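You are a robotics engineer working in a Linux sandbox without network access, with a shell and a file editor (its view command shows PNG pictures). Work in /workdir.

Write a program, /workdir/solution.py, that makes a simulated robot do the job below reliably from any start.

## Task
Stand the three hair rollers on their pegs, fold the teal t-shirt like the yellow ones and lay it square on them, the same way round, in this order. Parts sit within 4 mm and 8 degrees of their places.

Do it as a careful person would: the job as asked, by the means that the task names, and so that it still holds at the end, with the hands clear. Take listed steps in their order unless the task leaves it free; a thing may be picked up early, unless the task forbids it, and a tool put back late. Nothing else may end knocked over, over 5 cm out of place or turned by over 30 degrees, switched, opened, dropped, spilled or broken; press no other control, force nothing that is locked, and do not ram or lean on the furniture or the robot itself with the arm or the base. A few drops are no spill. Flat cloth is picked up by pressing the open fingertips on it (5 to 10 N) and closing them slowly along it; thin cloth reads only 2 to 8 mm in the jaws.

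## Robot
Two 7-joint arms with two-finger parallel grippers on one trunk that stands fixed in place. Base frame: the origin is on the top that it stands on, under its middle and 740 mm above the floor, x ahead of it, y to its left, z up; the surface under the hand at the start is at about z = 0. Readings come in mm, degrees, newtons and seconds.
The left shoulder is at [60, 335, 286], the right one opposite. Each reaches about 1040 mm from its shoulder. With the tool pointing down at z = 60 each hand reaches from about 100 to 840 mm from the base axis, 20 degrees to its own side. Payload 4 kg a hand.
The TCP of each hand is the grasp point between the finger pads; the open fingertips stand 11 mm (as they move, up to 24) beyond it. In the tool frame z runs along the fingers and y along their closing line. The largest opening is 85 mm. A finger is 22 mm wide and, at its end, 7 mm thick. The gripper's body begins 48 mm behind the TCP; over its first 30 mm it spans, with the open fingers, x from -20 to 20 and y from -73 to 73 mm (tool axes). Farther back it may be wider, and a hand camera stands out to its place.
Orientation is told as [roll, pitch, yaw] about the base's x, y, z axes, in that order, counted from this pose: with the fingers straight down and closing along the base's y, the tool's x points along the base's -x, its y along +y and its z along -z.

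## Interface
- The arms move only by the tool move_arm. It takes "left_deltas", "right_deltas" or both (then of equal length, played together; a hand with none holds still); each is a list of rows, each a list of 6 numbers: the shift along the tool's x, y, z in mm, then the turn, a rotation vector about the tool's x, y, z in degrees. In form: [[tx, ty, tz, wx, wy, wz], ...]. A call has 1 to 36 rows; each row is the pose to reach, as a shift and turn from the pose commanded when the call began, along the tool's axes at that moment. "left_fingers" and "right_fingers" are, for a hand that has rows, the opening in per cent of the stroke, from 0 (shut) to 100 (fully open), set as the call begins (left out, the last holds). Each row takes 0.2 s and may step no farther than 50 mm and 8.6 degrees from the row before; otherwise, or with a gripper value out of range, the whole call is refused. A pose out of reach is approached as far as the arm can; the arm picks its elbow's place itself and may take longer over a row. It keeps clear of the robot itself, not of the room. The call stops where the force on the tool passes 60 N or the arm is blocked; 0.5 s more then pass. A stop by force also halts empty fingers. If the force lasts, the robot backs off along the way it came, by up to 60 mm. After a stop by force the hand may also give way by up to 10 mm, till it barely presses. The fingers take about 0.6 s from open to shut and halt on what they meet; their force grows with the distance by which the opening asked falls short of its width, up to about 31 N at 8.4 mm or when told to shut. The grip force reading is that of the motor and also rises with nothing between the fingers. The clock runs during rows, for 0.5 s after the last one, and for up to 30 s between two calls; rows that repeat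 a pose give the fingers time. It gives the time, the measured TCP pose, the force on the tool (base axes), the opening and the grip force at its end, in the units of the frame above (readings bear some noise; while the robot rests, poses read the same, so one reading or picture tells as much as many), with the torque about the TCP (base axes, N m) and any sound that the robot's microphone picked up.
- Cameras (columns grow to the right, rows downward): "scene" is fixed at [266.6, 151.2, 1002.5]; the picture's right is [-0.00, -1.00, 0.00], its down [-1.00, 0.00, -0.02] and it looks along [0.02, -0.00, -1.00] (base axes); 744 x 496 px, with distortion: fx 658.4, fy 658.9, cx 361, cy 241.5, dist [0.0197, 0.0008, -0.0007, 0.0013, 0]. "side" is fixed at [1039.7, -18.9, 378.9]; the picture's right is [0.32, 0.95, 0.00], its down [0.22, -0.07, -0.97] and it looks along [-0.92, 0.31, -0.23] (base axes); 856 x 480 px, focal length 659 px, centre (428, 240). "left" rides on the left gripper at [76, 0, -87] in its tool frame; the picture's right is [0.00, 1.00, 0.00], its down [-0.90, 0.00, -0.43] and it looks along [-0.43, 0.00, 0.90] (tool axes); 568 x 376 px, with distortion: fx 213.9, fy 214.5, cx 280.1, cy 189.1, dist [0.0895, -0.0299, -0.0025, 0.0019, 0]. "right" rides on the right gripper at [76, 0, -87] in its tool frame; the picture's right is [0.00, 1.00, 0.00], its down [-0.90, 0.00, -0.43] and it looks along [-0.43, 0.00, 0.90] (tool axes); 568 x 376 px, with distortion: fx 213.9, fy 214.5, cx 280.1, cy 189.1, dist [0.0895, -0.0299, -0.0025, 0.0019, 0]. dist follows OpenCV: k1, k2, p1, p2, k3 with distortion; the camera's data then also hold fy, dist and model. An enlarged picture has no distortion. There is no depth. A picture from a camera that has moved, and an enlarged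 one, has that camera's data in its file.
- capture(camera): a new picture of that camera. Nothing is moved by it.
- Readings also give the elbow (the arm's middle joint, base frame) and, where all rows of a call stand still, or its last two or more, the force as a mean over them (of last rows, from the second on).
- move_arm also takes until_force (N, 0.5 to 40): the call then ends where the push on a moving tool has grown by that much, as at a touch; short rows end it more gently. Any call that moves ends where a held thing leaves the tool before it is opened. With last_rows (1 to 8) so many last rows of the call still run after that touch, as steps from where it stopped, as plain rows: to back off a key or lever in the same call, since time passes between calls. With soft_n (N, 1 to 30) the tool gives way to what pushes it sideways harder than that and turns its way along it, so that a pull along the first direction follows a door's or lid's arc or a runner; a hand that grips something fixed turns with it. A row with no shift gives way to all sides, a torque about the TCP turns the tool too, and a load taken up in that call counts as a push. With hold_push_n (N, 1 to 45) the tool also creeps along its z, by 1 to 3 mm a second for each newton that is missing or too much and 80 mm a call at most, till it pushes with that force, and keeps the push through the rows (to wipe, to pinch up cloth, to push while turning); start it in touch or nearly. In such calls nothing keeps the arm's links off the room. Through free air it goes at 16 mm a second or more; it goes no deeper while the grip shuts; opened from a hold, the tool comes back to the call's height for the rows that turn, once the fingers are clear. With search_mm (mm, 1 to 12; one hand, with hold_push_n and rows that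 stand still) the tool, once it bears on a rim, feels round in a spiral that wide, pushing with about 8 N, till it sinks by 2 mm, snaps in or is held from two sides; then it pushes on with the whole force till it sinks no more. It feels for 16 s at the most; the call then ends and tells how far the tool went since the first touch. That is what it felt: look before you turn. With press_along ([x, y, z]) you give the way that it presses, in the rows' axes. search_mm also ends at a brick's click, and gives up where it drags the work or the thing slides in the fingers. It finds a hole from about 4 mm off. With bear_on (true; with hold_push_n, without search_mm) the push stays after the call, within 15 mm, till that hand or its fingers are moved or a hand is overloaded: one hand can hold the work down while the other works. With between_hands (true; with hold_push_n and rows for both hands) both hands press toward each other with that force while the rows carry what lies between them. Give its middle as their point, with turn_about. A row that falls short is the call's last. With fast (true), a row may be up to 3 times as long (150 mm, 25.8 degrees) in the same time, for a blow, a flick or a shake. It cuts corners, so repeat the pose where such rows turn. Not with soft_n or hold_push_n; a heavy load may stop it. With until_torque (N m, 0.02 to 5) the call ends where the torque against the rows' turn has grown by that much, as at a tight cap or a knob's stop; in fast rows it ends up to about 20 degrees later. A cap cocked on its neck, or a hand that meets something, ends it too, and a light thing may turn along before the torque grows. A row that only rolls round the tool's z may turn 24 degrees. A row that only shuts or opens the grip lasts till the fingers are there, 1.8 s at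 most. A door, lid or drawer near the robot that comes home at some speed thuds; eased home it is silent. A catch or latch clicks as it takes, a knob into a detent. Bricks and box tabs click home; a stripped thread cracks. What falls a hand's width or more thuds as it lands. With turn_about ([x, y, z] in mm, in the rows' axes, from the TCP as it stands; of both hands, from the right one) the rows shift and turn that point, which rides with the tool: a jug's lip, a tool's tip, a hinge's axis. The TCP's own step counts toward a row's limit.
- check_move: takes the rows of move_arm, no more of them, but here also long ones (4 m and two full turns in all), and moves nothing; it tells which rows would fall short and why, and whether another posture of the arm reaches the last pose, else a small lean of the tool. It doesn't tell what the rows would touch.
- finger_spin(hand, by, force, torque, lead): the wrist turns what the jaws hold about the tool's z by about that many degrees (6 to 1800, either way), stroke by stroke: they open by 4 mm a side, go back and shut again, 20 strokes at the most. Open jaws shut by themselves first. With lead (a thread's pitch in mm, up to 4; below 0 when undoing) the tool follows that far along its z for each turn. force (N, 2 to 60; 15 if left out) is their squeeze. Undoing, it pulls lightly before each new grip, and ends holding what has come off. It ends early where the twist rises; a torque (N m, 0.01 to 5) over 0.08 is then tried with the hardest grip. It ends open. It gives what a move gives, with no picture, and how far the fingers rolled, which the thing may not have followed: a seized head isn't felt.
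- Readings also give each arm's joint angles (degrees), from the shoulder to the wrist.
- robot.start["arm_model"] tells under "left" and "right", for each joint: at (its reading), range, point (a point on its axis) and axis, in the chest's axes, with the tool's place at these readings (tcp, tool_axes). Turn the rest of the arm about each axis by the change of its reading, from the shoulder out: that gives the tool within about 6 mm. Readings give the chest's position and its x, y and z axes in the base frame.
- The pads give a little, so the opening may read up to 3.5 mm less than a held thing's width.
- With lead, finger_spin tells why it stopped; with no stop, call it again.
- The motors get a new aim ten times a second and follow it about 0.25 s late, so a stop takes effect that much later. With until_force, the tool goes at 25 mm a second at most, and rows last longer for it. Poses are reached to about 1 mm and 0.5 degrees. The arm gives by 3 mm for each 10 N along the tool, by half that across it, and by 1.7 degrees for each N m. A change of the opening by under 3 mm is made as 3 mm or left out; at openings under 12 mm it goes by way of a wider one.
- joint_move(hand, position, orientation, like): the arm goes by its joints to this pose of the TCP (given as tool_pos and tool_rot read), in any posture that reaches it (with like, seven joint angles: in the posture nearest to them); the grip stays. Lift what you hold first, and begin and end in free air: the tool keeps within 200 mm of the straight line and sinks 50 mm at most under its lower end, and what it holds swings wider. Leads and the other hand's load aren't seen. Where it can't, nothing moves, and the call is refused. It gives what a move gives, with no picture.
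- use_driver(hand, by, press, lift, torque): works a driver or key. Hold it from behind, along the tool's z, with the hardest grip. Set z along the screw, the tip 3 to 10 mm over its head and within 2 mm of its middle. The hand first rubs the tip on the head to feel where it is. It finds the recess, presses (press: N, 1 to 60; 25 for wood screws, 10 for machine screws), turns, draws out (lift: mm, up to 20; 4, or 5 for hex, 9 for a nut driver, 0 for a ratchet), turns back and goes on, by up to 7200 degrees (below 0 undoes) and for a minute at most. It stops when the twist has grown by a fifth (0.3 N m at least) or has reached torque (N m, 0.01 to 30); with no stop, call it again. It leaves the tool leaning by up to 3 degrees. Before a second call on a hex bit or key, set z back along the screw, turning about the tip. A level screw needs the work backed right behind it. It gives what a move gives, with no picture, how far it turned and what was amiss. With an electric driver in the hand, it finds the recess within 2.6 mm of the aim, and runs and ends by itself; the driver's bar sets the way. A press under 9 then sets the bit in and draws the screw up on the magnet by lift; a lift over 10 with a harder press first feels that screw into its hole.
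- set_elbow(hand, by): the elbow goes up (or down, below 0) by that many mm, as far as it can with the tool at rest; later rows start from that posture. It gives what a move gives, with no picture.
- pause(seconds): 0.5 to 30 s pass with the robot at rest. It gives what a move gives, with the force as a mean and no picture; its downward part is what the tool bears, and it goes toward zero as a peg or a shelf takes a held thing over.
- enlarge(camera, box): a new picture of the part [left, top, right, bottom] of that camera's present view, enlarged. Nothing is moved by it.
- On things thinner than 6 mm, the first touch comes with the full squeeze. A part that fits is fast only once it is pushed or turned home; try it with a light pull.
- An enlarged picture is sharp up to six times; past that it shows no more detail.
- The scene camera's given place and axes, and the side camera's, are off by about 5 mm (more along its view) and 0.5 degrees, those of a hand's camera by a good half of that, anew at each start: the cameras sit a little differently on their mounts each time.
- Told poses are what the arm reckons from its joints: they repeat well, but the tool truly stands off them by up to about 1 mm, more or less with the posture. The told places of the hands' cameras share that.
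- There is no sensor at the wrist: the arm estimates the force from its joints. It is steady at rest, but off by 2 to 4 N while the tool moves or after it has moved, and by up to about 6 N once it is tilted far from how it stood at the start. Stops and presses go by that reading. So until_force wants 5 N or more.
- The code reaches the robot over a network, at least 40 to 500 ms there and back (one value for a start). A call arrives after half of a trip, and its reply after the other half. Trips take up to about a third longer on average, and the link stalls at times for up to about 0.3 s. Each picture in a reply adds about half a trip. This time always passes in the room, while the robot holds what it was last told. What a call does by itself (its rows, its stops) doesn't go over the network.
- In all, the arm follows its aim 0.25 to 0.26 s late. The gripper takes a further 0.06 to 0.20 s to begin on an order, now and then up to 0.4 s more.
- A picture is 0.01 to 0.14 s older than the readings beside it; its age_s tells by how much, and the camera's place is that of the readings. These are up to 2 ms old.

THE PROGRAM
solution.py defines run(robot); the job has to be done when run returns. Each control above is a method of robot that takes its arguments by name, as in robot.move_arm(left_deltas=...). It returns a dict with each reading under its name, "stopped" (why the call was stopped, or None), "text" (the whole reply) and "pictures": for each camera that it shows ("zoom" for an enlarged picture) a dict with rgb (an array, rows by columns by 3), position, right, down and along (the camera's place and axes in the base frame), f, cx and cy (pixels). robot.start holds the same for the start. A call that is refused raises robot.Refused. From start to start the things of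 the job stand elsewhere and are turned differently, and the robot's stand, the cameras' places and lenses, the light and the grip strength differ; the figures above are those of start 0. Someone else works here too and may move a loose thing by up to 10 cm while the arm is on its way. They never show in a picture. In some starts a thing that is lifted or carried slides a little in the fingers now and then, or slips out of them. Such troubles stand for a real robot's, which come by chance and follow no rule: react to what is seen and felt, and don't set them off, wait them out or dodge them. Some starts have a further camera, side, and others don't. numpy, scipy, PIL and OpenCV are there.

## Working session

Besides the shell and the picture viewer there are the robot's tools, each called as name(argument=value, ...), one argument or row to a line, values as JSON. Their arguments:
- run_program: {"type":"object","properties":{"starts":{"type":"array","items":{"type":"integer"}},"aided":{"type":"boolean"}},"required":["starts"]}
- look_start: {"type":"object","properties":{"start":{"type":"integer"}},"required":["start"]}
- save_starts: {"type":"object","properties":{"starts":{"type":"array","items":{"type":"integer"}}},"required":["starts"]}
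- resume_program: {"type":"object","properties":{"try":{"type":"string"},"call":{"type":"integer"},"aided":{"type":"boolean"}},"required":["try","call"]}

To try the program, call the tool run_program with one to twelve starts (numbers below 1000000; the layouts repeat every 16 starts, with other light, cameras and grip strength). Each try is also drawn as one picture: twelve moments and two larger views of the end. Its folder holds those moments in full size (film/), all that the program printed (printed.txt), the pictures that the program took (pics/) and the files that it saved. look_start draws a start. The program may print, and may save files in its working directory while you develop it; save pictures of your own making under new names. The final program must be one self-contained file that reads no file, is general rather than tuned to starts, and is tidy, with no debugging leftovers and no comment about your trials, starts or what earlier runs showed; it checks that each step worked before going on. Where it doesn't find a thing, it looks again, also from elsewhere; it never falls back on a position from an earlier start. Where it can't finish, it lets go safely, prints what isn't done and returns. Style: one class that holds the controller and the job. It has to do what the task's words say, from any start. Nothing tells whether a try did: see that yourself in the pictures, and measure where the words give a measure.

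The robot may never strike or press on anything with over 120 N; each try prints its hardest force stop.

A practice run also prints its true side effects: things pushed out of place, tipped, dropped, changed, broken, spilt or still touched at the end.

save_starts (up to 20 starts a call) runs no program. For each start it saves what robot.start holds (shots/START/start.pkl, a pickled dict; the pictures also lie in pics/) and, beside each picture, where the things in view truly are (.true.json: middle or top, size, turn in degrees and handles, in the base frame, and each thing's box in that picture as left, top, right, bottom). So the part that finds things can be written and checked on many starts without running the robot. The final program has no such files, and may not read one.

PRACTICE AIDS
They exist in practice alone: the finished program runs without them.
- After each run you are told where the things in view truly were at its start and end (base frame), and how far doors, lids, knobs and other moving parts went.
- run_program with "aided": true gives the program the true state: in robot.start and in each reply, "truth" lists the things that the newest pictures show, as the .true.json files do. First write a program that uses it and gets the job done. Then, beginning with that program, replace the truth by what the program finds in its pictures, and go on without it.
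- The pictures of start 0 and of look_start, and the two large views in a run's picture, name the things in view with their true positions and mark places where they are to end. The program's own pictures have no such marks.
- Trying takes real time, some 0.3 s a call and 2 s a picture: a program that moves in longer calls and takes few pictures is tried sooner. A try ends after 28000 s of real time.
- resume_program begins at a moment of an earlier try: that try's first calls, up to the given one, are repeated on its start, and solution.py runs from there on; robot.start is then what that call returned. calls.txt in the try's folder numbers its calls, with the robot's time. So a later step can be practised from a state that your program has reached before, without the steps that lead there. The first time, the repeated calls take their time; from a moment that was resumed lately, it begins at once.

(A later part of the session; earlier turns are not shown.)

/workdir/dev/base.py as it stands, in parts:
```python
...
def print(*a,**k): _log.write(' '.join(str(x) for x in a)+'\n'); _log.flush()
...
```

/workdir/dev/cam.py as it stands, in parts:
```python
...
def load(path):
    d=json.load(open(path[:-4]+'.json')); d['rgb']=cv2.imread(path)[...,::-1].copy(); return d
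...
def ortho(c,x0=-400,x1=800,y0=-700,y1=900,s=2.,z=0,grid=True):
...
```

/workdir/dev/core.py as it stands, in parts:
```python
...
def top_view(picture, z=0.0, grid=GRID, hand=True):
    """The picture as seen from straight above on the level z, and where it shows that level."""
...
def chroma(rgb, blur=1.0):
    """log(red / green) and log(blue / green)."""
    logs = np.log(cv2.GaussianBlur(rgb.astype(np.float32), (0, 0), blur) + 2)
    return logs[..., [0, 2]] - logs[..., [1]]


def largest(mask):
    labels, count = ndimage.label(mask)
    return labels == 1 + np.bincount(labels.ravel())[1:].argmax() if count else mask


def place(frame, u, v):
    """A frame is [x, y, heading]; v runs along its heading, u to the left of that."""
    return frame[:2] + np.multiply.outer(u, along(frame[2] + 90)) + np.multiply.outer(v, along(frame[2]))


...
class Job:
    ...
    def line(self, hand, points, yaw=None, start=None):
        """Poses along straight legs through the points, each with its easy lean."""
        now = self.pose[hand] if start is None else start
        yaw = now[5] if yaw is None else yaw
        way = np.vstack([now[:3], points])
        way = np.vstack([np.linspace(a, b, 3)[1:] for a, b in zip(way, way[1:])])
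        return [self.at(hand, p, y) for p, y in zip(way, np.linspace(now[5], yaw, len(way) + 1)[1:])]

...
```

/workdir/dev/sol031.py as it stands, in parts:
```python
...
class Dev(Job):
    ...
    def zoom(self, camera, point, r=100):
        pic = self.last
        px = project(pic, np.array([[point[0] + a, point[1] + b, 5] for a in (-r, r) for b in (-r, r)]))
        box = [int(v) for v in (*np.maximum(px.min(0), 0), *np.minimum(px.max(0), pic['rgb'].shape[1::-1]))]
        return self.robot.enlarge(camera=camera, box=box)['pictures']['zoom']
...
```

run_program(
  starts=[224,225,226,227,228,229,230,231,232,233,234,239],
)

```text
start 224: the program ran to its end; ended at 321 s after 154 calls; force stops 0; side effects: none; picture: runs/051_start224/film.png
truly, at the start (base frame, mm): roller stand middle [284.0, 369.0, 39.0], turned 103.0 degrees; hair roller middle [413.0, 363.0, 39.0], turned 103.0 degrees; hair roller middle [429.0, 440.0, 39.0], turned 103.0 degrees; hair roller middle [484.0, 393.0, 39.0], turned 103.0 degrees; teal t-shirt middle [335.0, 81.0, 35.0], its own corners (two of the hem, then the upper outer ends) [[360.0, 21.0, 1.0], [313.0, 72.0, 1.0], [347.0, 187.0, 2.0], [375.0, 105.0, 1.0]], the middle of its top edge [356.0, 96.0, 78.0], 17% lying open; roller board middle [354.0, 386.0, 4.0], turned 103.0 degrees; folded yellow t-shirt middle [375.0, -175.0, 39.0], turned 73.0 degrees; folded yellow t-shirt middle [365.0, -175.0, 18.0], turned 70.0 degrees; linen board middle [369.0, -176.0, 4.0], turned 72.0 degrees
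truly, at the end (base frame, mm): roller stand middle [284.0, 369.0, 39.0], turned 103.0 degrees; hair roller middle [231.0, 357.0, 59.0], turned 121.0 degrees; hair roller middle [285.0, 369.0, 59.0], turned 97.0 degrees; hair roller middle [337.0, 381.0, 59.0], turned 89.0 degrees; teal t-shirt middle [384.0, -170.0, 65.0], its own corners (two of the hem, then the upper outer ends) [[292.0, -171.0, 52.0], [306.0, -102.0, 58.0], [310.0, -161.0, 67.0], [356.0, -108.0, 81.0]], the middle of its top edge [277.0, -122.0, 51.0], 26% lying open; folded yellow t-shirt middle [375.0, -175.0, 39.0], turned 73.0 degrees; folded yellow t-shirt middle [365.0, -175.0, 18.0], turned 70.0 degrees; linen board middle [369.0, -176.0, 4.0], turned 72.0 degrees; roller board middle [354.0, 386.0, 4.0], turned 103.0 degrees

start 225: the program ran to its end; ended at 1012 s after 406 calls; force stops 0; side effects: none; picture: runs/051_start225/film.png
truly, at the start (base frame, mm): roller stand middle [256.0, 392.0, 39.0], turned 95.0 degrees; hair roller middle [383.0, 367.0, 39.0], turned 95.0 degrees; hair roller middle [410.0, 441.0, 39.0], turned 95.0 degrees; hair roller middle [458.0, 387.0, 39.0], turned 95.0 degrees; teal t-shirt middle [318.0, 93.0, 36.0], its own corners (two of the hem, then the upper outer ends) [[391.0, 89.0, 3.0], [306.0, 72.0, 20.0], [303.0, 194.0, 1.0], [372.0, 16.0, 1.0]], the middle of its top edge [225.0, 141.0, 3.0], 16% lying open; roller board middle [328.0, 398.0, 4.0], turned 95.0 degrees; folded yellow t-shirt middle [334.0, -246.0, 39.0], turned 99.0 degrees
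truly, at the end (base frame, mm): roller stand middle [264.0, 394.0, 39.0], turned 95.0 degrees; hair roller middle [210.0, 389.0, 59.0], turned 133.0 degrees; hair roller middle [265.0, 393.0, 59.0], turned 95.0 degrees; hair roller middle [317.0, 398.0, 59.0], turned 101.0 degrees; teal t-shirt middle [327.0, 110.0, 11.0], its own corners (two of the hem, then the upper outer ends) [[560.0, 119.0, 1.0], [556.0, 158.0, 2.0], [250.0, 24.0, 1.0], [205.0, 132.0, 8.0]], the middle of its top edge [115.0, 99.0, 2.0], 45% lying open; folded yellow t-shirt middle [334.0, -246.0, 39.0], turned 99.0 degrees; folded yellow t-shirt middle [322.0, -259.0, 18.0], turned 97.0 degrees; linen board middle [329.0, -250.0, 4.0], turned 98.0 degrees; roller board middle [331.0, 399.0, 4.0], turned 94.0 degrees
Not done: fold the teal shirt onto the yellow ones (the teal shirt does not lie neatly folded on the pile)

start 226: the program ran to its end; ended at 971 s after 417 calls; force stops 0; side effects: none; picture: runs/051_start226/film.png
truly, at the start (base frame, mm): roller stand middle [238.0, 374.0, 39.0], turned 110.0 degrees; hair roller middle [366.0, 383.0, 39.0], turned 110.0 degrees; hair roller middle [373.0, 461.0, 39.0], turned 110.0 degrees; hair roller middle [433.0, 421.0, 39.0], turned 110.0 degrees; teal t-shirt middle [318.0, 93.0, 36.0], its own corners (two of the hem, then the upper outer ends) [[391.0, 89.0, 3.0], [306.0, 72.0, 20.0], [303.0, 194.0, 1.0], [372.0, 16.0, 1.0]], the middle of its top edge [225.0, 141.0, 3.0], 16% lying open; roller board middle [305.0, 398.0, 4.0], turned 110.0 degrees; folded yellow t-shirt middle [380.0, -248.0, 39.0], turned 102.0 degrees; folded yellow t-shirt middle [370.0, -261.0, 18.0], turned 100.0 degrees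; linen board middle [376.0, -252.0, 4.0], turned 101.0 degrees
truly, at the end (base frame, mm): roller stand middle [238.0, 374.0, 39.0], turned 110.0 degrees; hair roller middle [187.0, 356.0, 59.0], turned 124.0 degrees; hair roller middle [238.0, 375.0, 59.0], turned 101.0 degrees; hair roller middle [289.0, 392.0, 59.0], turned 112.0 degrees; teal t-shirt middle [376.0, -253.0, 68.0], its own corners (two of the hem, then the upper outer ends) [[321.0, -325.0, 66.0], [304.0, -251.0, 62.0], [320.0, -271.0, 74.0], [283.0, -281.0, 51.0]], the middle of its top edge [249.0, -237.0, 47.0], 29% lying open; folded yellow t-shirt middle [380.0, -248.0, 39.0], turned 102.0 degrees; folded yellow t-shirt middle [370.0, -261.0, 18.0], turned 100.0 degrees; linen board middle [376.0, -252.0, 4.0], turned 101.0 degrees; roller board middle [306.0, 398.0, 4.0], turned 110.0 degrees

start 227: the program ran to its end; ended at 321 s after 171 calls; force stops 0; side effects: none; picture: runs/051_start227/film.png
truly, at the start (base frame, mm): roller stand middle [297.0, 423.0, 39.0], turned 93.0 degrees; hair roller middle [423.0, 396.0, 39.0], turned 93.0 degrees; hair roller middle [452.0, 468.0, 39.0], turned 93.0 degrees; hair roller middle [498.0, 413.0, 39.0], turned 93.0 degrees; teal t-shirt middle [309.0, 119.0, 35.0], its own corners (two of the hem, then the upper outer ends) [[284.0, 179.0, 1.0], [331.0, 128.0, 1.0], [297.0, 13.0, 2.0], [269.0, 94.0, 1.0]], the middle of its top edge [288.0, 104.0, 78.0], 17% lying open; roller board middle [369.0, 427.0, 4.0], turned 93.0 degrees; folded yellow t-shirt middle [337.0, -259.0, 39.0], turned 79.0 degrees; folded yellow t-shirt middle [327.0, -255.0, 18.0], turned 76.0 degrees
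truly, at the end (base frame, mm): roller stand middle [297.0, 423.0, 39.0], turned 93.0 degrees; hair roller middle [243.0, 420.0, 59.0], turned 89.0 degrees; hair roller middle [297.0, 424.0, 59.0], turned 96.0 degrees; hair roller middle [351.0, 426.0, 59.0], turned 101.0 degrees; teal t-shirt middle [348.0, -259.0, 66.0], its own corners (two of the hem, then the upper outer ends) [[232.0, -279.0, 51.0], [295.0, -196.0, 60.0], [292.0, -257.0, 60.0], [316.0, -188.0, 81.0]], the middle of its top edge [227.0, -241.0, 51.0], 27% lying open; folded yellow t-shirt middle [337.0, -259.0, 39.0], turned 79.0 degrees; folded yellow t-shirt middle [327.0, -255.0, 18.0], turned 76.0 degrees; linen board middle [331.0, -260.0, 4.0], turned 78.0 degrees; roller board middle [369.0, 427.0, 4.0], turned 93.0 degrees

start 228: the program ran to its end; ended at 335 s after 183 calls; force stops 0; side effects: none; picture: runs/051_start228/film.png
truly, at the start (base frame, mm): roller stand middle [258.0, 442.0, 39.0], turned 93.0 degrees; hair roller middle [383.0, 413.0, 39.0], turned 93.0 degrees; hair roller middle [413.0, 486.0, 39.0], turned 93.0 degrees; hair roller middle [458.0, 430.0, 39.0], turned 93.0 degrees; teal t-shirt middle [335.0, 81.0, 35.0], its own corners (two of the hem, then the upper outer ends) [[360.0, 21.0, 1.0], [313.0, 72.0, 1.0], [347.0, 187.0, 2.0], [375.0, 105.0, 1.0]], the middle of its top edge [356.0, 96.0, 78.0], 17% lying open; roller board middle [330.0, 446.0, 4.0], turned 93.0 degrees; folded yellow t-shirt middle [370.0, -210.0, 39.0], turned 107.0 degrees; folded yellow t-shirt middle [361.0, -223.0, 18.0], turned 105.0 degrees; linen board middle [366.0, -214.0, 4.0], turned 106.0 degrees
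truly, at the end (base frame, mm): roller stand middle [258.0, 442.0, 39.0], turned 93.0 degrees; hair roller middle [204.0, 440.0, 59.0], turned 94.0 degrees; hair roller middle [257.0, 442.0, 59.0], turned 99.0 degrees; hair roller middle [312.0, 445.0, 59.0], turned 103.0 degrees; teal t-shirt middle [377.0, -208.0, 65.0], its own corners (two of the hem, then the upper outer ends) [[306.0, -295.0, 51.0], [288.0, -188.0, 60.0], [336.0, -251.0, 60.0], [287.0, -208.0, 66.0]], the middle of its top edge [253.0, -228.0, 51.0], 28% lying open; folded yellow t-shirt middle [370.0, -210.0, 39.0], turned 107.0 degrees; folded yellow t-shirt middle [361.0, -223.0, 18.0], turned 104.0 degrees; linen board middle [366.0, -214.0, 4.0], turned 106.0 degrees; roller board middle [330.0, 446.0, 4.0], turned 93.0 degrees

start 229: the program ran to its end; ended at 582 s after 239 calls; force stops 0; side effects: none; picture: runs/051_start229/film.png
truly, at the start (base frame, mm): roller stand middle [241.0, 437.0, 39.0], turned 80.0 degrees; hair roller middle [357.0, 382.0, 39.0], turned 80.0 degrees; hair roller middle [402.0, 446.0, 39.0], turned 80.0 degrees; hair roller middle [434.0, 382.0, 39.0], turned 80.0 degrees; teal t-shirt middle [309.0, 119.0, 35.0], its own corners (two of the hem, then the upper outer ends) [[284.0, 179.0, 1.0], [331.0, 128.0, 1.0], [297.0, 13.0, 2.0], [269.0, 94.0, 1.0]], the middle of its top edge [288.0, 104.0, 78.0], 17% lying open; folded yellow t-shirt middle [323.0, -187.0, 39.0], turned 82.0 degrees; folded yellow t-shirt middle [314.0, -183.0, 18.0], turned 80.0 degrees; linen board middle [318.0, -189.0, 4.0], turned 81.0 degrees; roller board middle [312.0, 425.0, 4.0], turned 80.0 degrees
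truly, at the end (base frame, mm): roller stand middle [241.0, 437.0, 39.0], turned 80.0 degrees; hair roller middle [188.0, 447.0, 59.0], turned 92.0 degrees; hair roller middle [241.0, 438.0, 59.0], turned 92.0 degrees; hair roller middle [294.0, 428.0, 59.0], turned 95.0 degrees; teal t-shirt middle [332.0, -193.0, 65.0], its own corners (two of the hem, then the upper outer ends) [[238.0, -216.0, 58.0], [251.0, -139.0, 77.0], [263.0, -196.0, 67.0], [290.0, -148.0, 79.0]], the middle of its top edge [221.0, -177.0, 53.0], 27% lying open; folded yellow t-shirt middle [324.0, -187.0, 39.0], turned 82.0 degrees; folded yellow t-shirt middle [314.0, -183.0, 18.0], turned 80.0 degrees; linen board middle [318.0, -189.0, 4.0], turned 81.0 degrees; roller board middle [312.0, 425.0, 4.0], turned 80.0 degrees

start 230: the program ran to its end; ended at 361 s after 184 calls; force stops 0; side effects: none; picture: runs/051_start230/film.png
truly, at the start (base frame, mm): roller stand middle [252.0, 426.0, 39.0], turned 104.0 degrees; hair roller middle [381.0, 422.0, 39.0], turned 104.0 degrees; hair roller middle [396.0, 499.0, 39.0], turned 104.0 degrees; hair roller middle [452.0, 453.0, 39.0], turned 104.0 degrees; teal t-shirt middle [335.0, 81.0, 35.0], its own corners (two of the hem, then the upper outer ends) [[360.0, 21.0, 1.0], [313.0, 72.0, 1.0], [347.0, 187.0, 2.0], [375.0, 105.0, 1.0]], the middle of its top edge [356.0, 96.0, 78.0], 17% lying open; folded yellow t-shirt middle [323.0, -186.0, 39.0], turned 67.0 degrees; folded yellow t-shirt middle [313.0, -190.0, 18.0], turned 64.0 degrees; linen board middle [317.0, -187.0, 4.0], turned 66.0 degrees; roller board middle [322.0, 444.0, 4.0], turned 104.0 degrees
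truly, at the end (base frame, mm): roller stand middle [252.0, 426.0, 39.0], turned 104.0 degrees; hair roller middle [200.0, 414.0, 59.0], turned 139.0 degrees; hair roller middle [253.0, 427.0, 59.0], turned 104.0 degrees; hair roller middle [305.0, 440.0, 59.0], turned 110.0 degrees; teal t-shirt middle [335.0, -185.0, 64.0], its own corners (two of the hem, then the upper outer ends) [[214.0, -196.0, 51.0], [277.0, -103.0, 59.0], [275.0, -152.0, 62.0], [308.0, -133.0, 70.0]], the middle of its top edge [221.0, -139.0, 51.0], 28% lying open; folded yellow t-shirt middle [323.0, -186.0, 39.0], turned 67.0 degrees; folded yellow t-shirt middle [313.0, -190.0, 18.0], turned 64.0 degrees; linen board middle [317.0, -187.0, 4.0], turned 66.0 degrees; roller board middle [322.0, 444.0, 4.0], turned 104.0 degrees

start 231: the program ran to its end; ended at 310 s after 158 calls; force stops 0; side effects: none; picture: runs/051_start231/film.png
truly, at the start (base frame, mm): roller stand middle [276.0, 382.0, 39.0], turned 98.0 degrees; hair roller middle [404.0, 364.0, 39.0], turned 98.0 degrees; hair roller middle [427.0, 439.0, 39.0], turned 98.0 degrees; hair roller middle [477.0, 388.0, 39.0], turned 98.0 degrees; teal t-shirt middle [326.0, 107.0, 36.0], its own corners (two of the hem, then the upper outer ends) [[253.0, 111.0, 3.0], [338.0, 128.0, 20.0], [342.0, 6.0, 1.0], [272.0, 184.0, 1.0]], the middle of its top edge [419.0, 59.0, 3.0], 17% lying open; roller board middle [348.0, 392.0, 4.0], turned 98.0 degrees; folded yellow t-shirt middle [377.0, -179.0, 39.0], turned 108.0 degrees; folded yellow t-shirt middle [367.0, -192.0, 18.0], turned 105.0 degrees; linen board middle [372.0, -183.0, 4.0], turned 106.0 degrees
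truly, at the end (base frame, mm): roller stand middle [276.0, 382.0, 39.0], turned 98.0 degrees; hair roller middle [222.0, 374.0, 59.0], turned 129.0 degrees; hair roller middle [277.0, 382.0, 59.0], turned 94.0 degrees; hair roller middle [331.0, 390.0, 59.0], turned 102.0 degrees; teal t-shirt middle [383.0, -173.0, 64.0], its own corners (two of the hem, then the upper outer ends) [[297.0, -234.0, 59.0], [284.0, -169.0, 62.0], [347.0, -196.0, 63.0], [319.0, -132.0, 82.0]], the middle of its top edge [268.0, -207.0, 51.0], 27% lying open; folded yellow t-shirt middle [377.0, -179.0, 39.0], turned 108.0 degrees; folded yellow t-shirt middle [367.0, -192.0, 18.0], turned 105.0 degrees; linen board middle [372.0, -183.0, 4.0], turned 106.0 degrees; roller board middle [348.0, 392.0, 4.0], turned 98.0 degrees

start 232: the program ran to its end; ended at 404 s after 192 calls; force stops 0; side effects: none; picture: runs/051_start232/film.png
truly, at the start (base frame, mm): roller stand middle [241.0, -157.0, 39.0], turned -86.0 degrees; hair roller middle [115.0, -130.0, 39.0], turned -86.0 degrees; hair roller middle [87.0, -203.0, 39.0], turned -86.0 degrees; hair roller middle [40.0, -148.0, 39.0], turned -86.0 degrees; teal t-shirt middle [174.0, 143.0, 36.0], its own corners (two of the hem, then the upper outer ends) [[247.0, 139.0, 3.0], [162.0, 122.0, 20.0], [158.0, 244.0, 1.0], [228.0, 66.0, 1.0]], the middle of its top edge [81.0, 191.0, 3.0], 17% lying open; roller board middle [169.0, -162.0, 4.0], turned -86.0 degrees
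truly, at the end (base frame, mm): roller stand middle [241.0, -157.0, 39.0], turned -86.0 degrees; hair roller middle [187.0, -160.0, 59.0], turned -108.0 degrees; hair roller middle [242.0, -157.0, 59.0], turned -71.0 degrees; hair roller middle [295.0, -153.0, 59.0], turned -145.0 degrees; teal t-shirt middle [179.0, 526.0, 65.0], its own corners (two of the hem, then the upper outer ends) [[241.0, 589.0, 51.0], [266.0, 507.0, 60.0], [265.0, 530.0, 63.0], [241.0, 483.0, 83.0]], the middle of its top edge [302.0, 559.0, 50.0], 28% lying open; roller board middle [169.0, -162.0, 4.0], turned -86.0 degrees; folded yellow t-shirt middle [183.0, 538.0, 39.0], turned -73.0 degrees

start 233: the program ran to its end; ended at 534 s after 257 calls; force stops 0; side effects: none; picture: runs/051_start233/film.png
truly, at the start (base frame, mm): roller stand middle [239.0, 382.0, 39.0], turned 108.0 degrees; hair roller middle [368.0, 387.0, 39.0], turned 108.0 degrees; hair roller middle [377.0, 465.0, 39.0], turned 108.0 degrees; hair roller middle [436.0, 424.0, 39.0], turned 108.0 degrees; teal t-shirt middle [326.0, 107.0, 36.0], its own corners (two of the hem, then the upper outer ends) [[253.0, 111.0, 3.0], [338.0, 128.0, 20.0], [342.0, 6.0, 1.0], [272.0, 184.0, 1.0]], the middle of its top edge [419.0, 59.0, 3.0], 17% lying open; roller board middle [307.0, 404.0, 4.0], turned 108.0 degrees; folded yellow t-shirt middle [333.0, -184.0, 39.0], turned 112.0 degrees; folded yellow t-shirt middle [325.0, -195.0, 18.0], turned 109.0 degrees
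truly, at the end (base frame, mm): roller stand middle [239.0, 382.0, 39.0], turned 108.0 degrees; hair roller middle [188.0, 365.0, 59.0], turned 121.0 degrees; hair roller middle [239.0, 381.0, 59.0], turned 101.0 degrees; hair roller middle [290.0, 398.0, 59.0], turned 110.0 degrees; teal t-shirt middle [344.0, -182.0, 69.0], its own corners (two of the hem, then the upper outer ends) [[254.0, -247.0, 51.0], [281.0, -177.0, 68.0], [312.0, -215.0, 64.0], [277.0, -149.0, 88.0]], the middle of its top edge [231.0, -221.0, 51.0], 26% lying open; folded yellow t-shirt middle [333.0, -184.0, 39.0], turned 112.0 degrees; folded yellow t-shirt middle [325.0, -195.0, 18.0], turned 109.0 degrees; linen board middle [329.0, -189.0, 4.0], turned 111.0 degrees; roller board middle [307.0, 404.0, 4.0], turned 108.0 degrees

start 234: the program ran to its end; ended at 367 s after 184 calls; force stops 0; side effects: none; picture: runs/051_start234/film.png
truly, at the start (base frame, mm): roller stand middle [295.0, 416.0, 39.0], turned 97.0 degrees; hair roller middle [422.0, 395.0, 39.0], turned 97.0 degrees; hair roller middle [447.0, 469.0, 39.0], turned 97.0 degrees; hair roller middle [496.0, 417.0, 39.0], turned 97.0 degrees; teal t-shirt middle [335.0, 81.0, 35.0], its own corners (two of the hem, then the upper outer ends) [[360.0, 21.0, 1.0], [313.0, 72.0, 1.0], [347.0, 187.0, 2.0], [375.0, 105.0, 1.0]], the middle of its top edge [356.0, 96.0, 78.0], 17% lying open; roller board middle [367.0, 424.0, 4.0], turned 97.0 degrees; folded yellow t-shirt middle [379.0, -227.0, 39.0], turned 81.0 degrees; folded yellow t-shirt middle [369.0, -222.0, 18.0], turned 78.0 degrees; linen board middle [373.0, -228.0, 4.0], turned 80.0 degrees
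truly, at the end (base frame, mm): roller stand middle [295.0, 416.0, 39.0], turned 97.0 degrees; hair roller middle [242.0, 410.0, 59.0], turned 130.0 degrees; hair roller middle [296.0, 416.0, 59.0], turned 97.0 degrees; hair roller middle [348.0, 422.0, 59.0], turned 102.0 degrees; teal t-shirt middle [390.0, -225.0, 68.0], its own corners (two of the hem, then the upper outer ends) [[274.0, -277.0, 51.0], [332.0, -151.0, 58.0], [337.0, -201.0, 73.0], [274.0, -258.0, 52.0]], the middle of its top edge [279.0, -173.0, 64.0], 27% lying open; folded yellow t-shirt middle [379.0, -227.0, 39.0], turned 81.0 degrees; folded yellow t-shirt middle [369.0, -222.0, 18.0], turned 78.0 degrees; linen board middle [373.0, -228.0, 4.0], turned 80.0 degrees; roller board middle [367.0, 424.0, 4.0], turned 97.0 degrees

start 239: the program ran to its end; ended at 553 s after 273 calls; force stops 0; side effects: none; picture: runs/051_start239/film.png
truly, at the start (base frame, mm): roller stand middle [282.0, 418.0, 39.0], turned 88.0 degrees; hair roller middle [405.0, 379.0, 39.0], turned 88.0 degrees; hair roller middle [441.0, 448.0, 39.0], turned 88.0 degrees; hair roller middle [481.0, 389.0, 39.0], turned 88.0 degrees; teal t-shirt middle [309.0, 119.0, 35.0], its own corners (two of the hem, then the upper outer ends) [[284.0, 179.0, 1.0], [331.0, 128.0, 1.0], [297.0, 13.0, 2.0], [269.0, 94.0, 1.0]], the middle of its top edge [288.0, 104.0, 78.0], 17% lying open; roller board middle [354.0, 416.0, 4.0], turned 88.0 degrees; folded yellow t-shirt middle [337.0, -268.0, 39.0], turned 118.0 degrees; folded yellow t-shirt middle [331.0, -277.0, 18.0], turned 116.0 degrees
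truly, at the end (base frame, mm): roller stand middle [283.0, 419.0, 39.0], turned 88.0 degrees; hair roller middle [229.0, 421.0, 59.0], turned 88.0 degrees; hair roller middle [282.0, 418.0, 59.0], turned 94.0 degrees; hair roller middle [337.0, 418.0, 59.0], turned 96.0 degrees; teal t-shirt middle [340.0, -264.0, 65.0], its own corners (two of the hem, then the upper outer ends) [[296.0, -319.0, 71.0], [231.0, -274.0, 56.0], [283.0, -302.0, 70.0], [259.0, -246.0, 76.0]], the middle of its top edge [231.0, -321.0, 50.0], 28% lying open; folded yellow t-shirt middle [337.0, -268.0, 39.0], turned 118.0 degrees; folded yellow t-shirt middle [331.0, -277.0, 18.0], turned 116.0 degrees; linen board middle [334.0, -273.0, 4.0], turned 117.0 degrees; roller board middle [354.0, 416.0, 4.0], turned 88.0 degrees
```

```bash
cd /workdir; for s in 224 225 226 227 228 229 230 231 232 233 234 239; do echo $s $(ls runs/051_start$s/pics | grep png | tail -4 | tr '\n' ' '); done; cat dev/cam.py | head -40; cat dev/var.py; ls runs/051_start224 runs/051_start224/film
```

```text
224 170_right.png 182_right.png 184_zoom.png 187_left.png
225 444_left.png 446_left.png 447_zoom.png 449_right.png
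226 454_right.png 465_right.png 466_zoom.png 469_left.png
227 184_right.png 197_right.png 198_zoom.png 201_left.png
228 196_right.png 209_right.png 210_zoom.png 213_left.png
229 265_right.png 277_right.png 278_zoom.png 282_left.png
230 201_right.png 214_right.png 215_zoom.png 218_left.png
231 171_right.png 184_right.png 185_zoom.png 188_left.png
232 211_left.png 224_left.png 225_zoom.png 228_right.png
233 280_right.png 292_right.png 293_zoom.png 296_left.png
234 202_right.png 214_right.png 215_zoom.png 218_left.png
239 298_right.png 309_right.png 310_zoom.png 314_left.png
import numpy as np, cv2, json, pickle
def load(path):
    d=json.load(open(path[:-4]+'.json')); d['rgb']=cv2.imread(path)[...,::-1].copy(); return d
def project(c,P):
    P=np.asarray(P,float)-np.array(c['position'])
    z=P@np.array(c['along']); ok=z>1; z=np.where(ok,z,1)
    x=P@np.array(c['right'])/z; y=P@np.array(c['down'])/z
    r2=x*x+y*y
    if 'dist' in c:
        k1,k2,p1,p2,k3=c['dist']; g=1+k1*r2+k2*r2*r2+k3*r2**3
        x,y=x*g+2*p1*x*y+p2*(r2+2*x*x),y*g+p1*(r2+2*y*y)+2*p2*x*y
    uv=np.stack([c['f']*x+c['cx'],c.get('fy',c['f'])*y+c['cy']],-1)
    uv[~(ok&(r2<2.6))]=-1e4
    return uv
def ortho(c,x0=-400,x1=800,y0=-700,y1=900,s=2.,z=0,grid=True):
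    X,Y=np.meshgrid(np.arange(x1,x0,-s),np.arange(y1,y0,-s),indexing='ij')
    uv=project(c,np.stack([X,Y,X*0+z],-1)).astype(np.float32)
    im=cv2.remap(c['rgb'],uv[...,0],uv[...,1],cv2.INTER_LINEAR)[...,::-1].copy()
    if grid:
        for x in range(-1000,1000,100):
            for y in range(-1000,1000,100):
                cv2.circle(im,(int((y1-y)/s),int((x1-x)/s)),2 if x and y else 3,(0,0,255) if x and y else (255,0,0),-1)
    return im
import sys,glob,pickle,cv2,numpy as np,re,json
sys.path.insert(0,'/workdir/dev')
from core import *
def pile_of(s):
    best=None
    for f in glob.glob(f'/workdir/shots/{s%16}/pics/*.true.json'):
        for x in json.load(open(f))['things']:
            if 'yellow' in x['name'] and x['centre'][2]>35: best=x
    return np.array([*best['centre'][:2],best['yaw']%180-90]) if best else np.array([186,540,197.])
ims=[]
for pat in sys.argv[1:]:
  for d in sorted(glob.glob(f'/workdir/runs/{pat}*/end.pkl')):
    s=int(re.findall(r'start(\d+)',d)[0]); p=pickle.load(open(d,'rb')); fr=pile_of(s)
    V=open(d[:-7]+'log.txt').readline().strip()[8:].replace("'",'').replace(': ','')[:60] if 'VARIANT' in open(d[:-7]+'log.txt').readline() else ''
    st=np.arange(170,-170,-1.0)
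    rgb,seen=top_view(p,66,place(fr,*np.meshgrid(st,st)),hand=False)
    c=chroma(rgb); m=ndimage.binary_fill_holes(largest((c[...,0]<-0.2)&seen))
    u=st[np.nonzero(m)[1]]; v=st[np.nonzero(m)[0]]
    print(d.split('/')[-2],V,'u',np.percentile(u,[0,2,98,100]).round(),'v',np.percentile(v,[0,2,98,100]).round(),'fill %.2f'%(m.sum()/np.ptp(u)/np.ptp(v)),'w',[int(np.ptp(u[abs(v-a)<3])) if (abs(v-a)<3).any() else 0 for a in (95,50,0,-50,-80)])
    im=rgb[...,::-1].astype(np.float32)
    im=np.ascontiguousarray(np.clip(im*135/np.percentile(im[...,1][m],80),0,255).astype(np.uint8))
    cv2.rectangle(im,(170-107,170-122),(170+107,170+122),(0,0,255),1); cv2.line(im,(170,300),(170,320),(0,0,255),1)
    cv2.putText(im,d.split('/')[-2].replace('start','')+' '+V,(3,14),0,0.42,(255,0,0),1); ims.append(im)
n=min(4,len(ims))
while len(ims)%n: ims.append(ims[0]*0)
cv2.imwrite('/tmp/b.png',np.vstack([np.hstack(ims[i:i+n]) for i in range(0,len(ims),n)]))
runs/051_start224:
calls.txt
film
film.png
pics
printed.txt
solution.py

runs/051_start224/film:
00_0s.png
01_22s.png
02_39s.png
03_61s.png
04_79s.png
05_99s.png
06_118s.png
07_147s.png
08_180s.png
09_226s.png
10_271s.png
11_321s.png
```

```bash
cd /workdir; cat > dev/endv.py <<'E'
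import sys,glob,cv2,numpy as np,re,json
sys.path.insert(0,'/workdir/dev')
from core import *
from cam import load
def pile_of(s):
    best=None
    for f in glob.glob(f'/workdir/shots/{s%16}/pics/*.true.json'):
        for x in json.load(open(f))['things']:
            if 'yellow' in x['name'] and x['centre'][2]>35: best=x
    return np.array([*best['centre'][:2],best['yaw']%180-90]) if best else np.array([183,538,197.])
ims=[]
for pat in sys.argv[1:]:
  for d in sorted(glob.glob(f'/workdir/runs/{pat}*')):
    s=int(re.findall(r'start(\d+)',d)[0]); z=sorted(glob.glob(d+'/pics/*zoom.png'))
    if not z: continue
    p=load(z[-1]); p={k:(np.array(v) if isinstance(v,list) else v) for k,v in p.items()}; fr=pile_of(s)
    st=np.arange(170,-170,-0.8)
    rgb,seen=top_view(p,66,place(fr,*np.meshgrid(st,st)),hand=False)
    c=chroma(rgb); m=ndimage.binary_fill_holes(largest((c[...,0]<-0.2)&seen))
    if not m.any(): continue
    u=st[np.nonzero(m)[1]]; v=st[np.nonzero(m)[0]]
    print(d.split('/')[-1],'u',np.percentile(u,[0,2,98,100]).round(),'v',np.percentile(v,[0,2,98,100]).round(),'fill %.2f'%(m.sum()*.64/np.ptp(u)/np.ptp(v)),'w',[int(np.ptp(u[abs(v-a)<3])) if (abs(v-a)<3).any() else 0 for a in (95,50,0,-50,-80)])
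    im=rgb[...,::-1].astype(np.float32)
    im=np.ascontiguousarray(np.clip(im*135/np.percentile(im[...,1][m],80),0,255).astype(np.uint8))
    k=lambda a:int((170+a)/.8)
    cv2.rectangle(im,(k(-107),k(-122)),(k(107),k(122)),(0,0,255),1); cv2.line(im,(k(0),k(130)),(k(0),k(150)),(0,0,255),1)
    cv2.putText(im,d.split('/')[-1].replace('start',''),(3,14),0,0.5,(255,0,0),1); ims.append(im)
n=min(4,len(ims))
while len(ims)%n: ims.append(ims[0]*0)
cv2.imwrite('/tmp/b.png',np.vstack([np.hstack(ims[i:i+n]) for i in range(0,len(ims),n)]))
E
python3 dev/endv.py 051
```

```text
051_start224 u [-96. -89. 102. 115.] v [-121. -105.  116.  120.] fill 0.90 w [192, 193, 200, 207, 204]
051_start226 u [-126. -113.   91.  103.] v [-134. -117.  109.  117.] fill 0.85 w [203, 203, 213, 224, 217]
051_start227 u [-105.  -97.   96.  104.] v [-121. -107.  120.  128.] fill 0.92 w [200, 193, 199, 208, 204]
051_start228 u [-111. -101.   94.  102.] v [-126. -108.  122.  129.] fill 0.89 w [192, 195, 207, 211, 208]
051_start229 u [-115. -104.   89.  100.] v [-116. -100.  119.  124.] fill 0.87 w [193, 199, 198, 212, 207]
051_start230 u [-105.  -97.  107.  120.] v [-120. -104.  124.  132.] fill 0.87 w [196, 206, 218, 223, 212]
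051_start231 u [-101.  -95.   95.  103.] v [-126. -108.  114.  121.] fill 0.91 w [191, 197, 200, 201, 195]
051_start232 u [-94. -88. 108. 122.] v [-134. -117.  113.  123.] fill 0.86 w [188, 192, 200, 215, 208]
051_start233 u [-110. -104.   82.   92.] v [-120. -106.  117.  127.] fill 0.90 w [192, 194, 192, 200, 193]
051_start234 u [-124. -111.   97.  111.] v [-114.  -95.  126.  135.] fill 0.82 w [192, 201, 225, 234, 212]
051_start239 u [-98. -90. 109. 121.] v [-124. -110.  116.  123.] fill 0.89 w [192, 194, 207, 219, 217]
```

View /tmp/b.png

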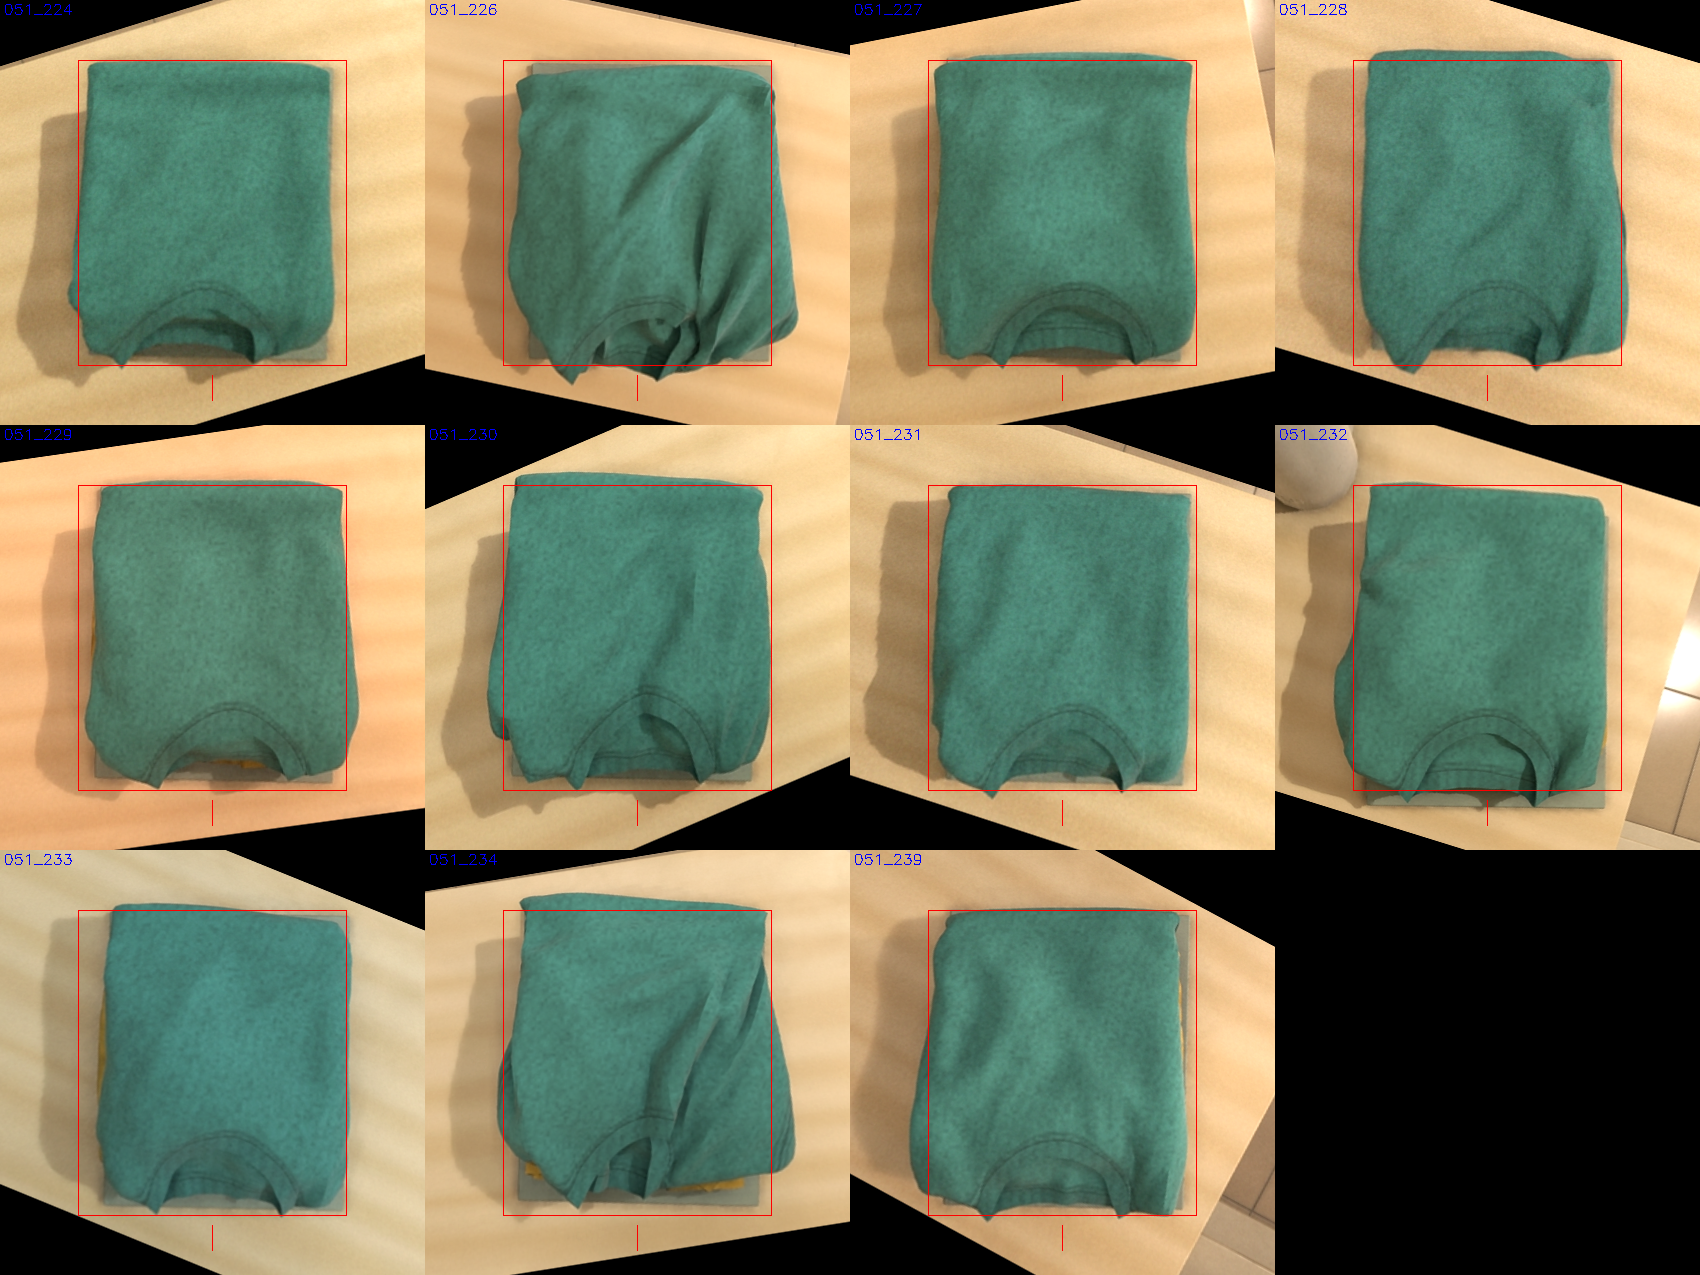

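```bash
cd /workdir; cat dev/sheet.py; head -c 1500 runs/051_start234/calls.txt; echo; tail -n 45 runs/051_start234/calls.txt | cut -c1-200; ls runs/051_start234/pics | grep png | tr '\n' ' '
```

```text
import sys,glob,cv2,numpy as np,os
# sheet.py RUN views(comma or 'all' or negative) [starts] [scale] [cols]
run=sys.argv[1]; views=sys.argv[2]; starts=sys.argv[3].split(',') if len(sys.argv)>3 and sys.argv[3]!='-' else None
sc=float(sys.argv[4]) if len(sys.argv)>4 else 0.8; cols=int(sys.argv[5]) if len(sys.argv)>5 else 4
ims=[]
for d in sorted(glob.glob(f'/workdir/runs/{run}_*start*'),key=lambda d:int(''.join(c for c in d.split('start')[1].split('_')[0] if c.isdigit()))):
    s=d.split('start')[1].split('_')[0]
    if starts and s not in starts: continue
    fs=sorted(glob.glob(d+'/v[0-9]*.png'))
    if views!='all':
        sel=[]
        for v in views.split(','):
            if ':' in v: a,b=v.split(':'); sel+=fs[int(a)-1 if int(a)>0 else int(a):int(b) if b else None]
            else:
                i=int(v)-1 if int(v)>0 else int(v); sel.append(fs[i] if -len(fs)<=i<len(fs) else None)
        fs=sel
    for f in fs:
        im=cv2.imread(f) if f else np.zeros((460,660,3),np.uint8)
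        if im.shape[:2]==(460,660): im=im[100:410,150:600] if int(s)%16!=8 else im[40:350,40:490]
        else: im=cv2.resize(im,(450,310))
        im=np.clip(im*(130/max(np.percentile(im[...,1],85),40)),0,255).astype(np.uint8)
        im=cv2.resize(im,None,fx=sc,fy=sc,interpolation=cv2.INTER_AREA if sc<1 else cv2.INTER_CUBIC)
        cv2.putText(im,f's{s} {os.path.basename(f)[:-4] if f else ""}',(3,14),0,0.5,(255,255,255),1); ims.append(im)
while len(ims)%cols: ims.append(ims[0]*0)
cv2.imwrite('/tmp/a.png',np.vstack([np.hstack(ims[i:i+cols]) for i in range(0,len(ims),cols)]))
1 0.2 s capture
2 1.8 s move_arm
3 2.0 s capture
4 10.6 s joint_move
5 12.0 s move_arm
6 12.2 s capture
7 15.4 s move_arm
8 16.8 s set_elbow
9 17.0 s capture
10 20.0 s move_arm
11 22.0 s set_elbow
12 22.3 s capture
13 24.1 s move_arm
14 25.6 s move_arm
15 27.5 s move_arm
16 29.0 s move_arm
17 31.1 s move_arm
18 31.2 s capture
19 33.5 s move_arm
20 36.8 s move_arm
21 38.5 s move_arm
22 39.6 s move_arm
23 41.8 s move_arm
24 42.0 s capture
25 44.2 s move_arm
26 46.2 s set_elbow
27 46.4 s capture
28 48.2 s move_arm
29 49.7 s move_arm
30 51.6 s move_arm
31 53.0 s move_arm
32 54.6 s move_arm
33 54.8 s capture
34 57.0 s move_arm
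35 60.3 s move_arm
36 62.0 s move_arm
37 63.2 s move_arm
38 65.2 s move_arm
39 65.5 s capture
40 68.1 s move_arm
41 68.3 s capture
42 70.2 s move_arm
43 71.7 s move_arm
44 73.6 s move_arm
45 75.0 s move_arm
46 76.3 s move_arm
47 76.5 s capture
48 78.7 s move_arm
49 82.0 s move_arm
50 83.7 s move_arm
51 84.8 s move_arm
52 86.7 s move_arm
53 86.9 s capture
54 87.7 s capture
55 91.7 s move_arm
56 91.9 s capture
57 92.3 s enlarge
58 93.6 s move_arm
59 95.7 s move_arm
60 95.9 s capture
61 97.8 s move_arm
62 98.0 s capture
63 101.5 s move_arm
64 104.4 s move_arm
65 105.6 s move_arm
66 107.4 s move_arm
67 110.9 s move_arm
68 114.5 s move_arm
69 118.5 s move_arm
70 118.7 s capture
71 120.9 s move_arm
72 122.1 s move_arm
73 124.0 s move_arm
74 126.1 s move_arm
75 128.2 s move_arm
76 131.8 s move_arm
77 135.0 s move_arm
78 140.1 s move_arm
79 140.4 s capture
80 143.8 
140 268.9 s move_arm
141 271.0 s move_arm
142 276.0 s move_arm
143 278.0 s move_arm
144 279.8 s move_arm
145 282.9 s move_arm
146 283.1 s capture
147 285.9 s move_arm
148 286.1 s capture
149 286.6 s enlarge
150 289.3 s move_arm
151 290.4 s move_arm
152 292.2 s move_arm
153 293.8 s move_arm
154 295.4 s move_arm
155 297.5 s move_arm
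156 299.2 s move_arm
157 304.0 s move_arm
158 308.5 s move_arm
159 311.2 s move_arm
160 312.9 s move_arm
161 315.1 s move_arm
162 315.3 s capture
163 318.0 s move_arm
164 318.2 s capture
165 318.7 s enlarge
166 322.6 s move_arm
167 322.8 s capture
168 326.6 s move_arm
169 327.7 s move_arm
170 329.5 s move_arm
171 332.4 s move_arm
172 334.7 s move_arm
173 337.0 s move_arm
174 340.8 s move_arm
175 342.9 s move_arm
176 345.0 s move_arm
177 348.3 s move_arm
178 348.5 s capture
179 348.9 s enlarge
180 353.2 s move_arm
181 355.6 s set_elbow
182 355.8 s capture
183 365.0 s joint_move
184 367.2 s joint_move
000_left.png 000_right.png 000_scene.png 000_side.png 001_scene.png 003_left.png 007_left.png 011_left.png 015_left.png 022_left.png 030_left.png 034_left.png 041_left.png 049_left.png 052_left.png 059_left.png 067_left.png 068_scene.png 070_right.png 071_zoom.png 075_left.png 077_left.png 088_left.png 100_right.png 113_right.png 127_left.png 129_left.png 130_zoom.png 144_left.png 147_left.png 148_zoom.png 161_left.png 164_left.png 165_zoom.png 178_left.png 181_left.png 182_zoom.png 196_left.png 198_left.png 199_zoom.png 202_right.png 214_right.png 215_zoom.png 218_left.png 
```

```bash
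cd /workdir; cat > dev/story.py <<'E'
import sys,glob,cv2,numpy as np,os
sys.path.insert(0,'/workdir/dev')
from cam import load, ortho
# story.py DIR first last [cols] [scale] : pictures of a tidy run as top views
d=sys.argv[1]; a,b=int(sys.argv[2]),int(sys.argv[3]); cols=int(sys.argv[4]) if len(sys.argv)>4 else 5; s=float(sys.argv[5]) if len(sys.argv)>5 else 2.2
fs=[f for f in sorted(glob.glob(f'/workdir/runs/{d}/pics/*.png')) if a<=int(os.path.basename(f)[:3])<=b and 'zoom' not in f]
ims=[]; prev=None
for f in fs:
    c=load(f); c={k:(np.array(v) if isinstance(v,list) else v) for k,v in c.items()}
    if 'left' in f and 250<c['position'][2]<395 and prev is not None and 'left' in prev and int(d.split('start')[1].split('_')[0])%16!=8 and len(sys.argv)<=6: prev=None; continue
    im=ortho(c,0,680,-330,450,s,4,grid=False)
    im=np.ascontiguousarray(np.clip(im*(150/max(np.percentile(im[...,1],85),40)),0,255).astype(np.uint8))
    cv2.putText(im,os.path.basename(f)[:-4],(3,14),0,0.5,(0,0,255),1); ims.append(im); prev=f
while len(ims)%cols: ims.append(ims[0]*0)
cv2.imwrite('/tmp/a.png',np.vstack([np.hstack(ims[i:i+cols]) for i in range(0,len(ims),cols)]))
E
python3 dev/story.py 051_start234 75 215 4 1.8
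```

```text
(no output)
```

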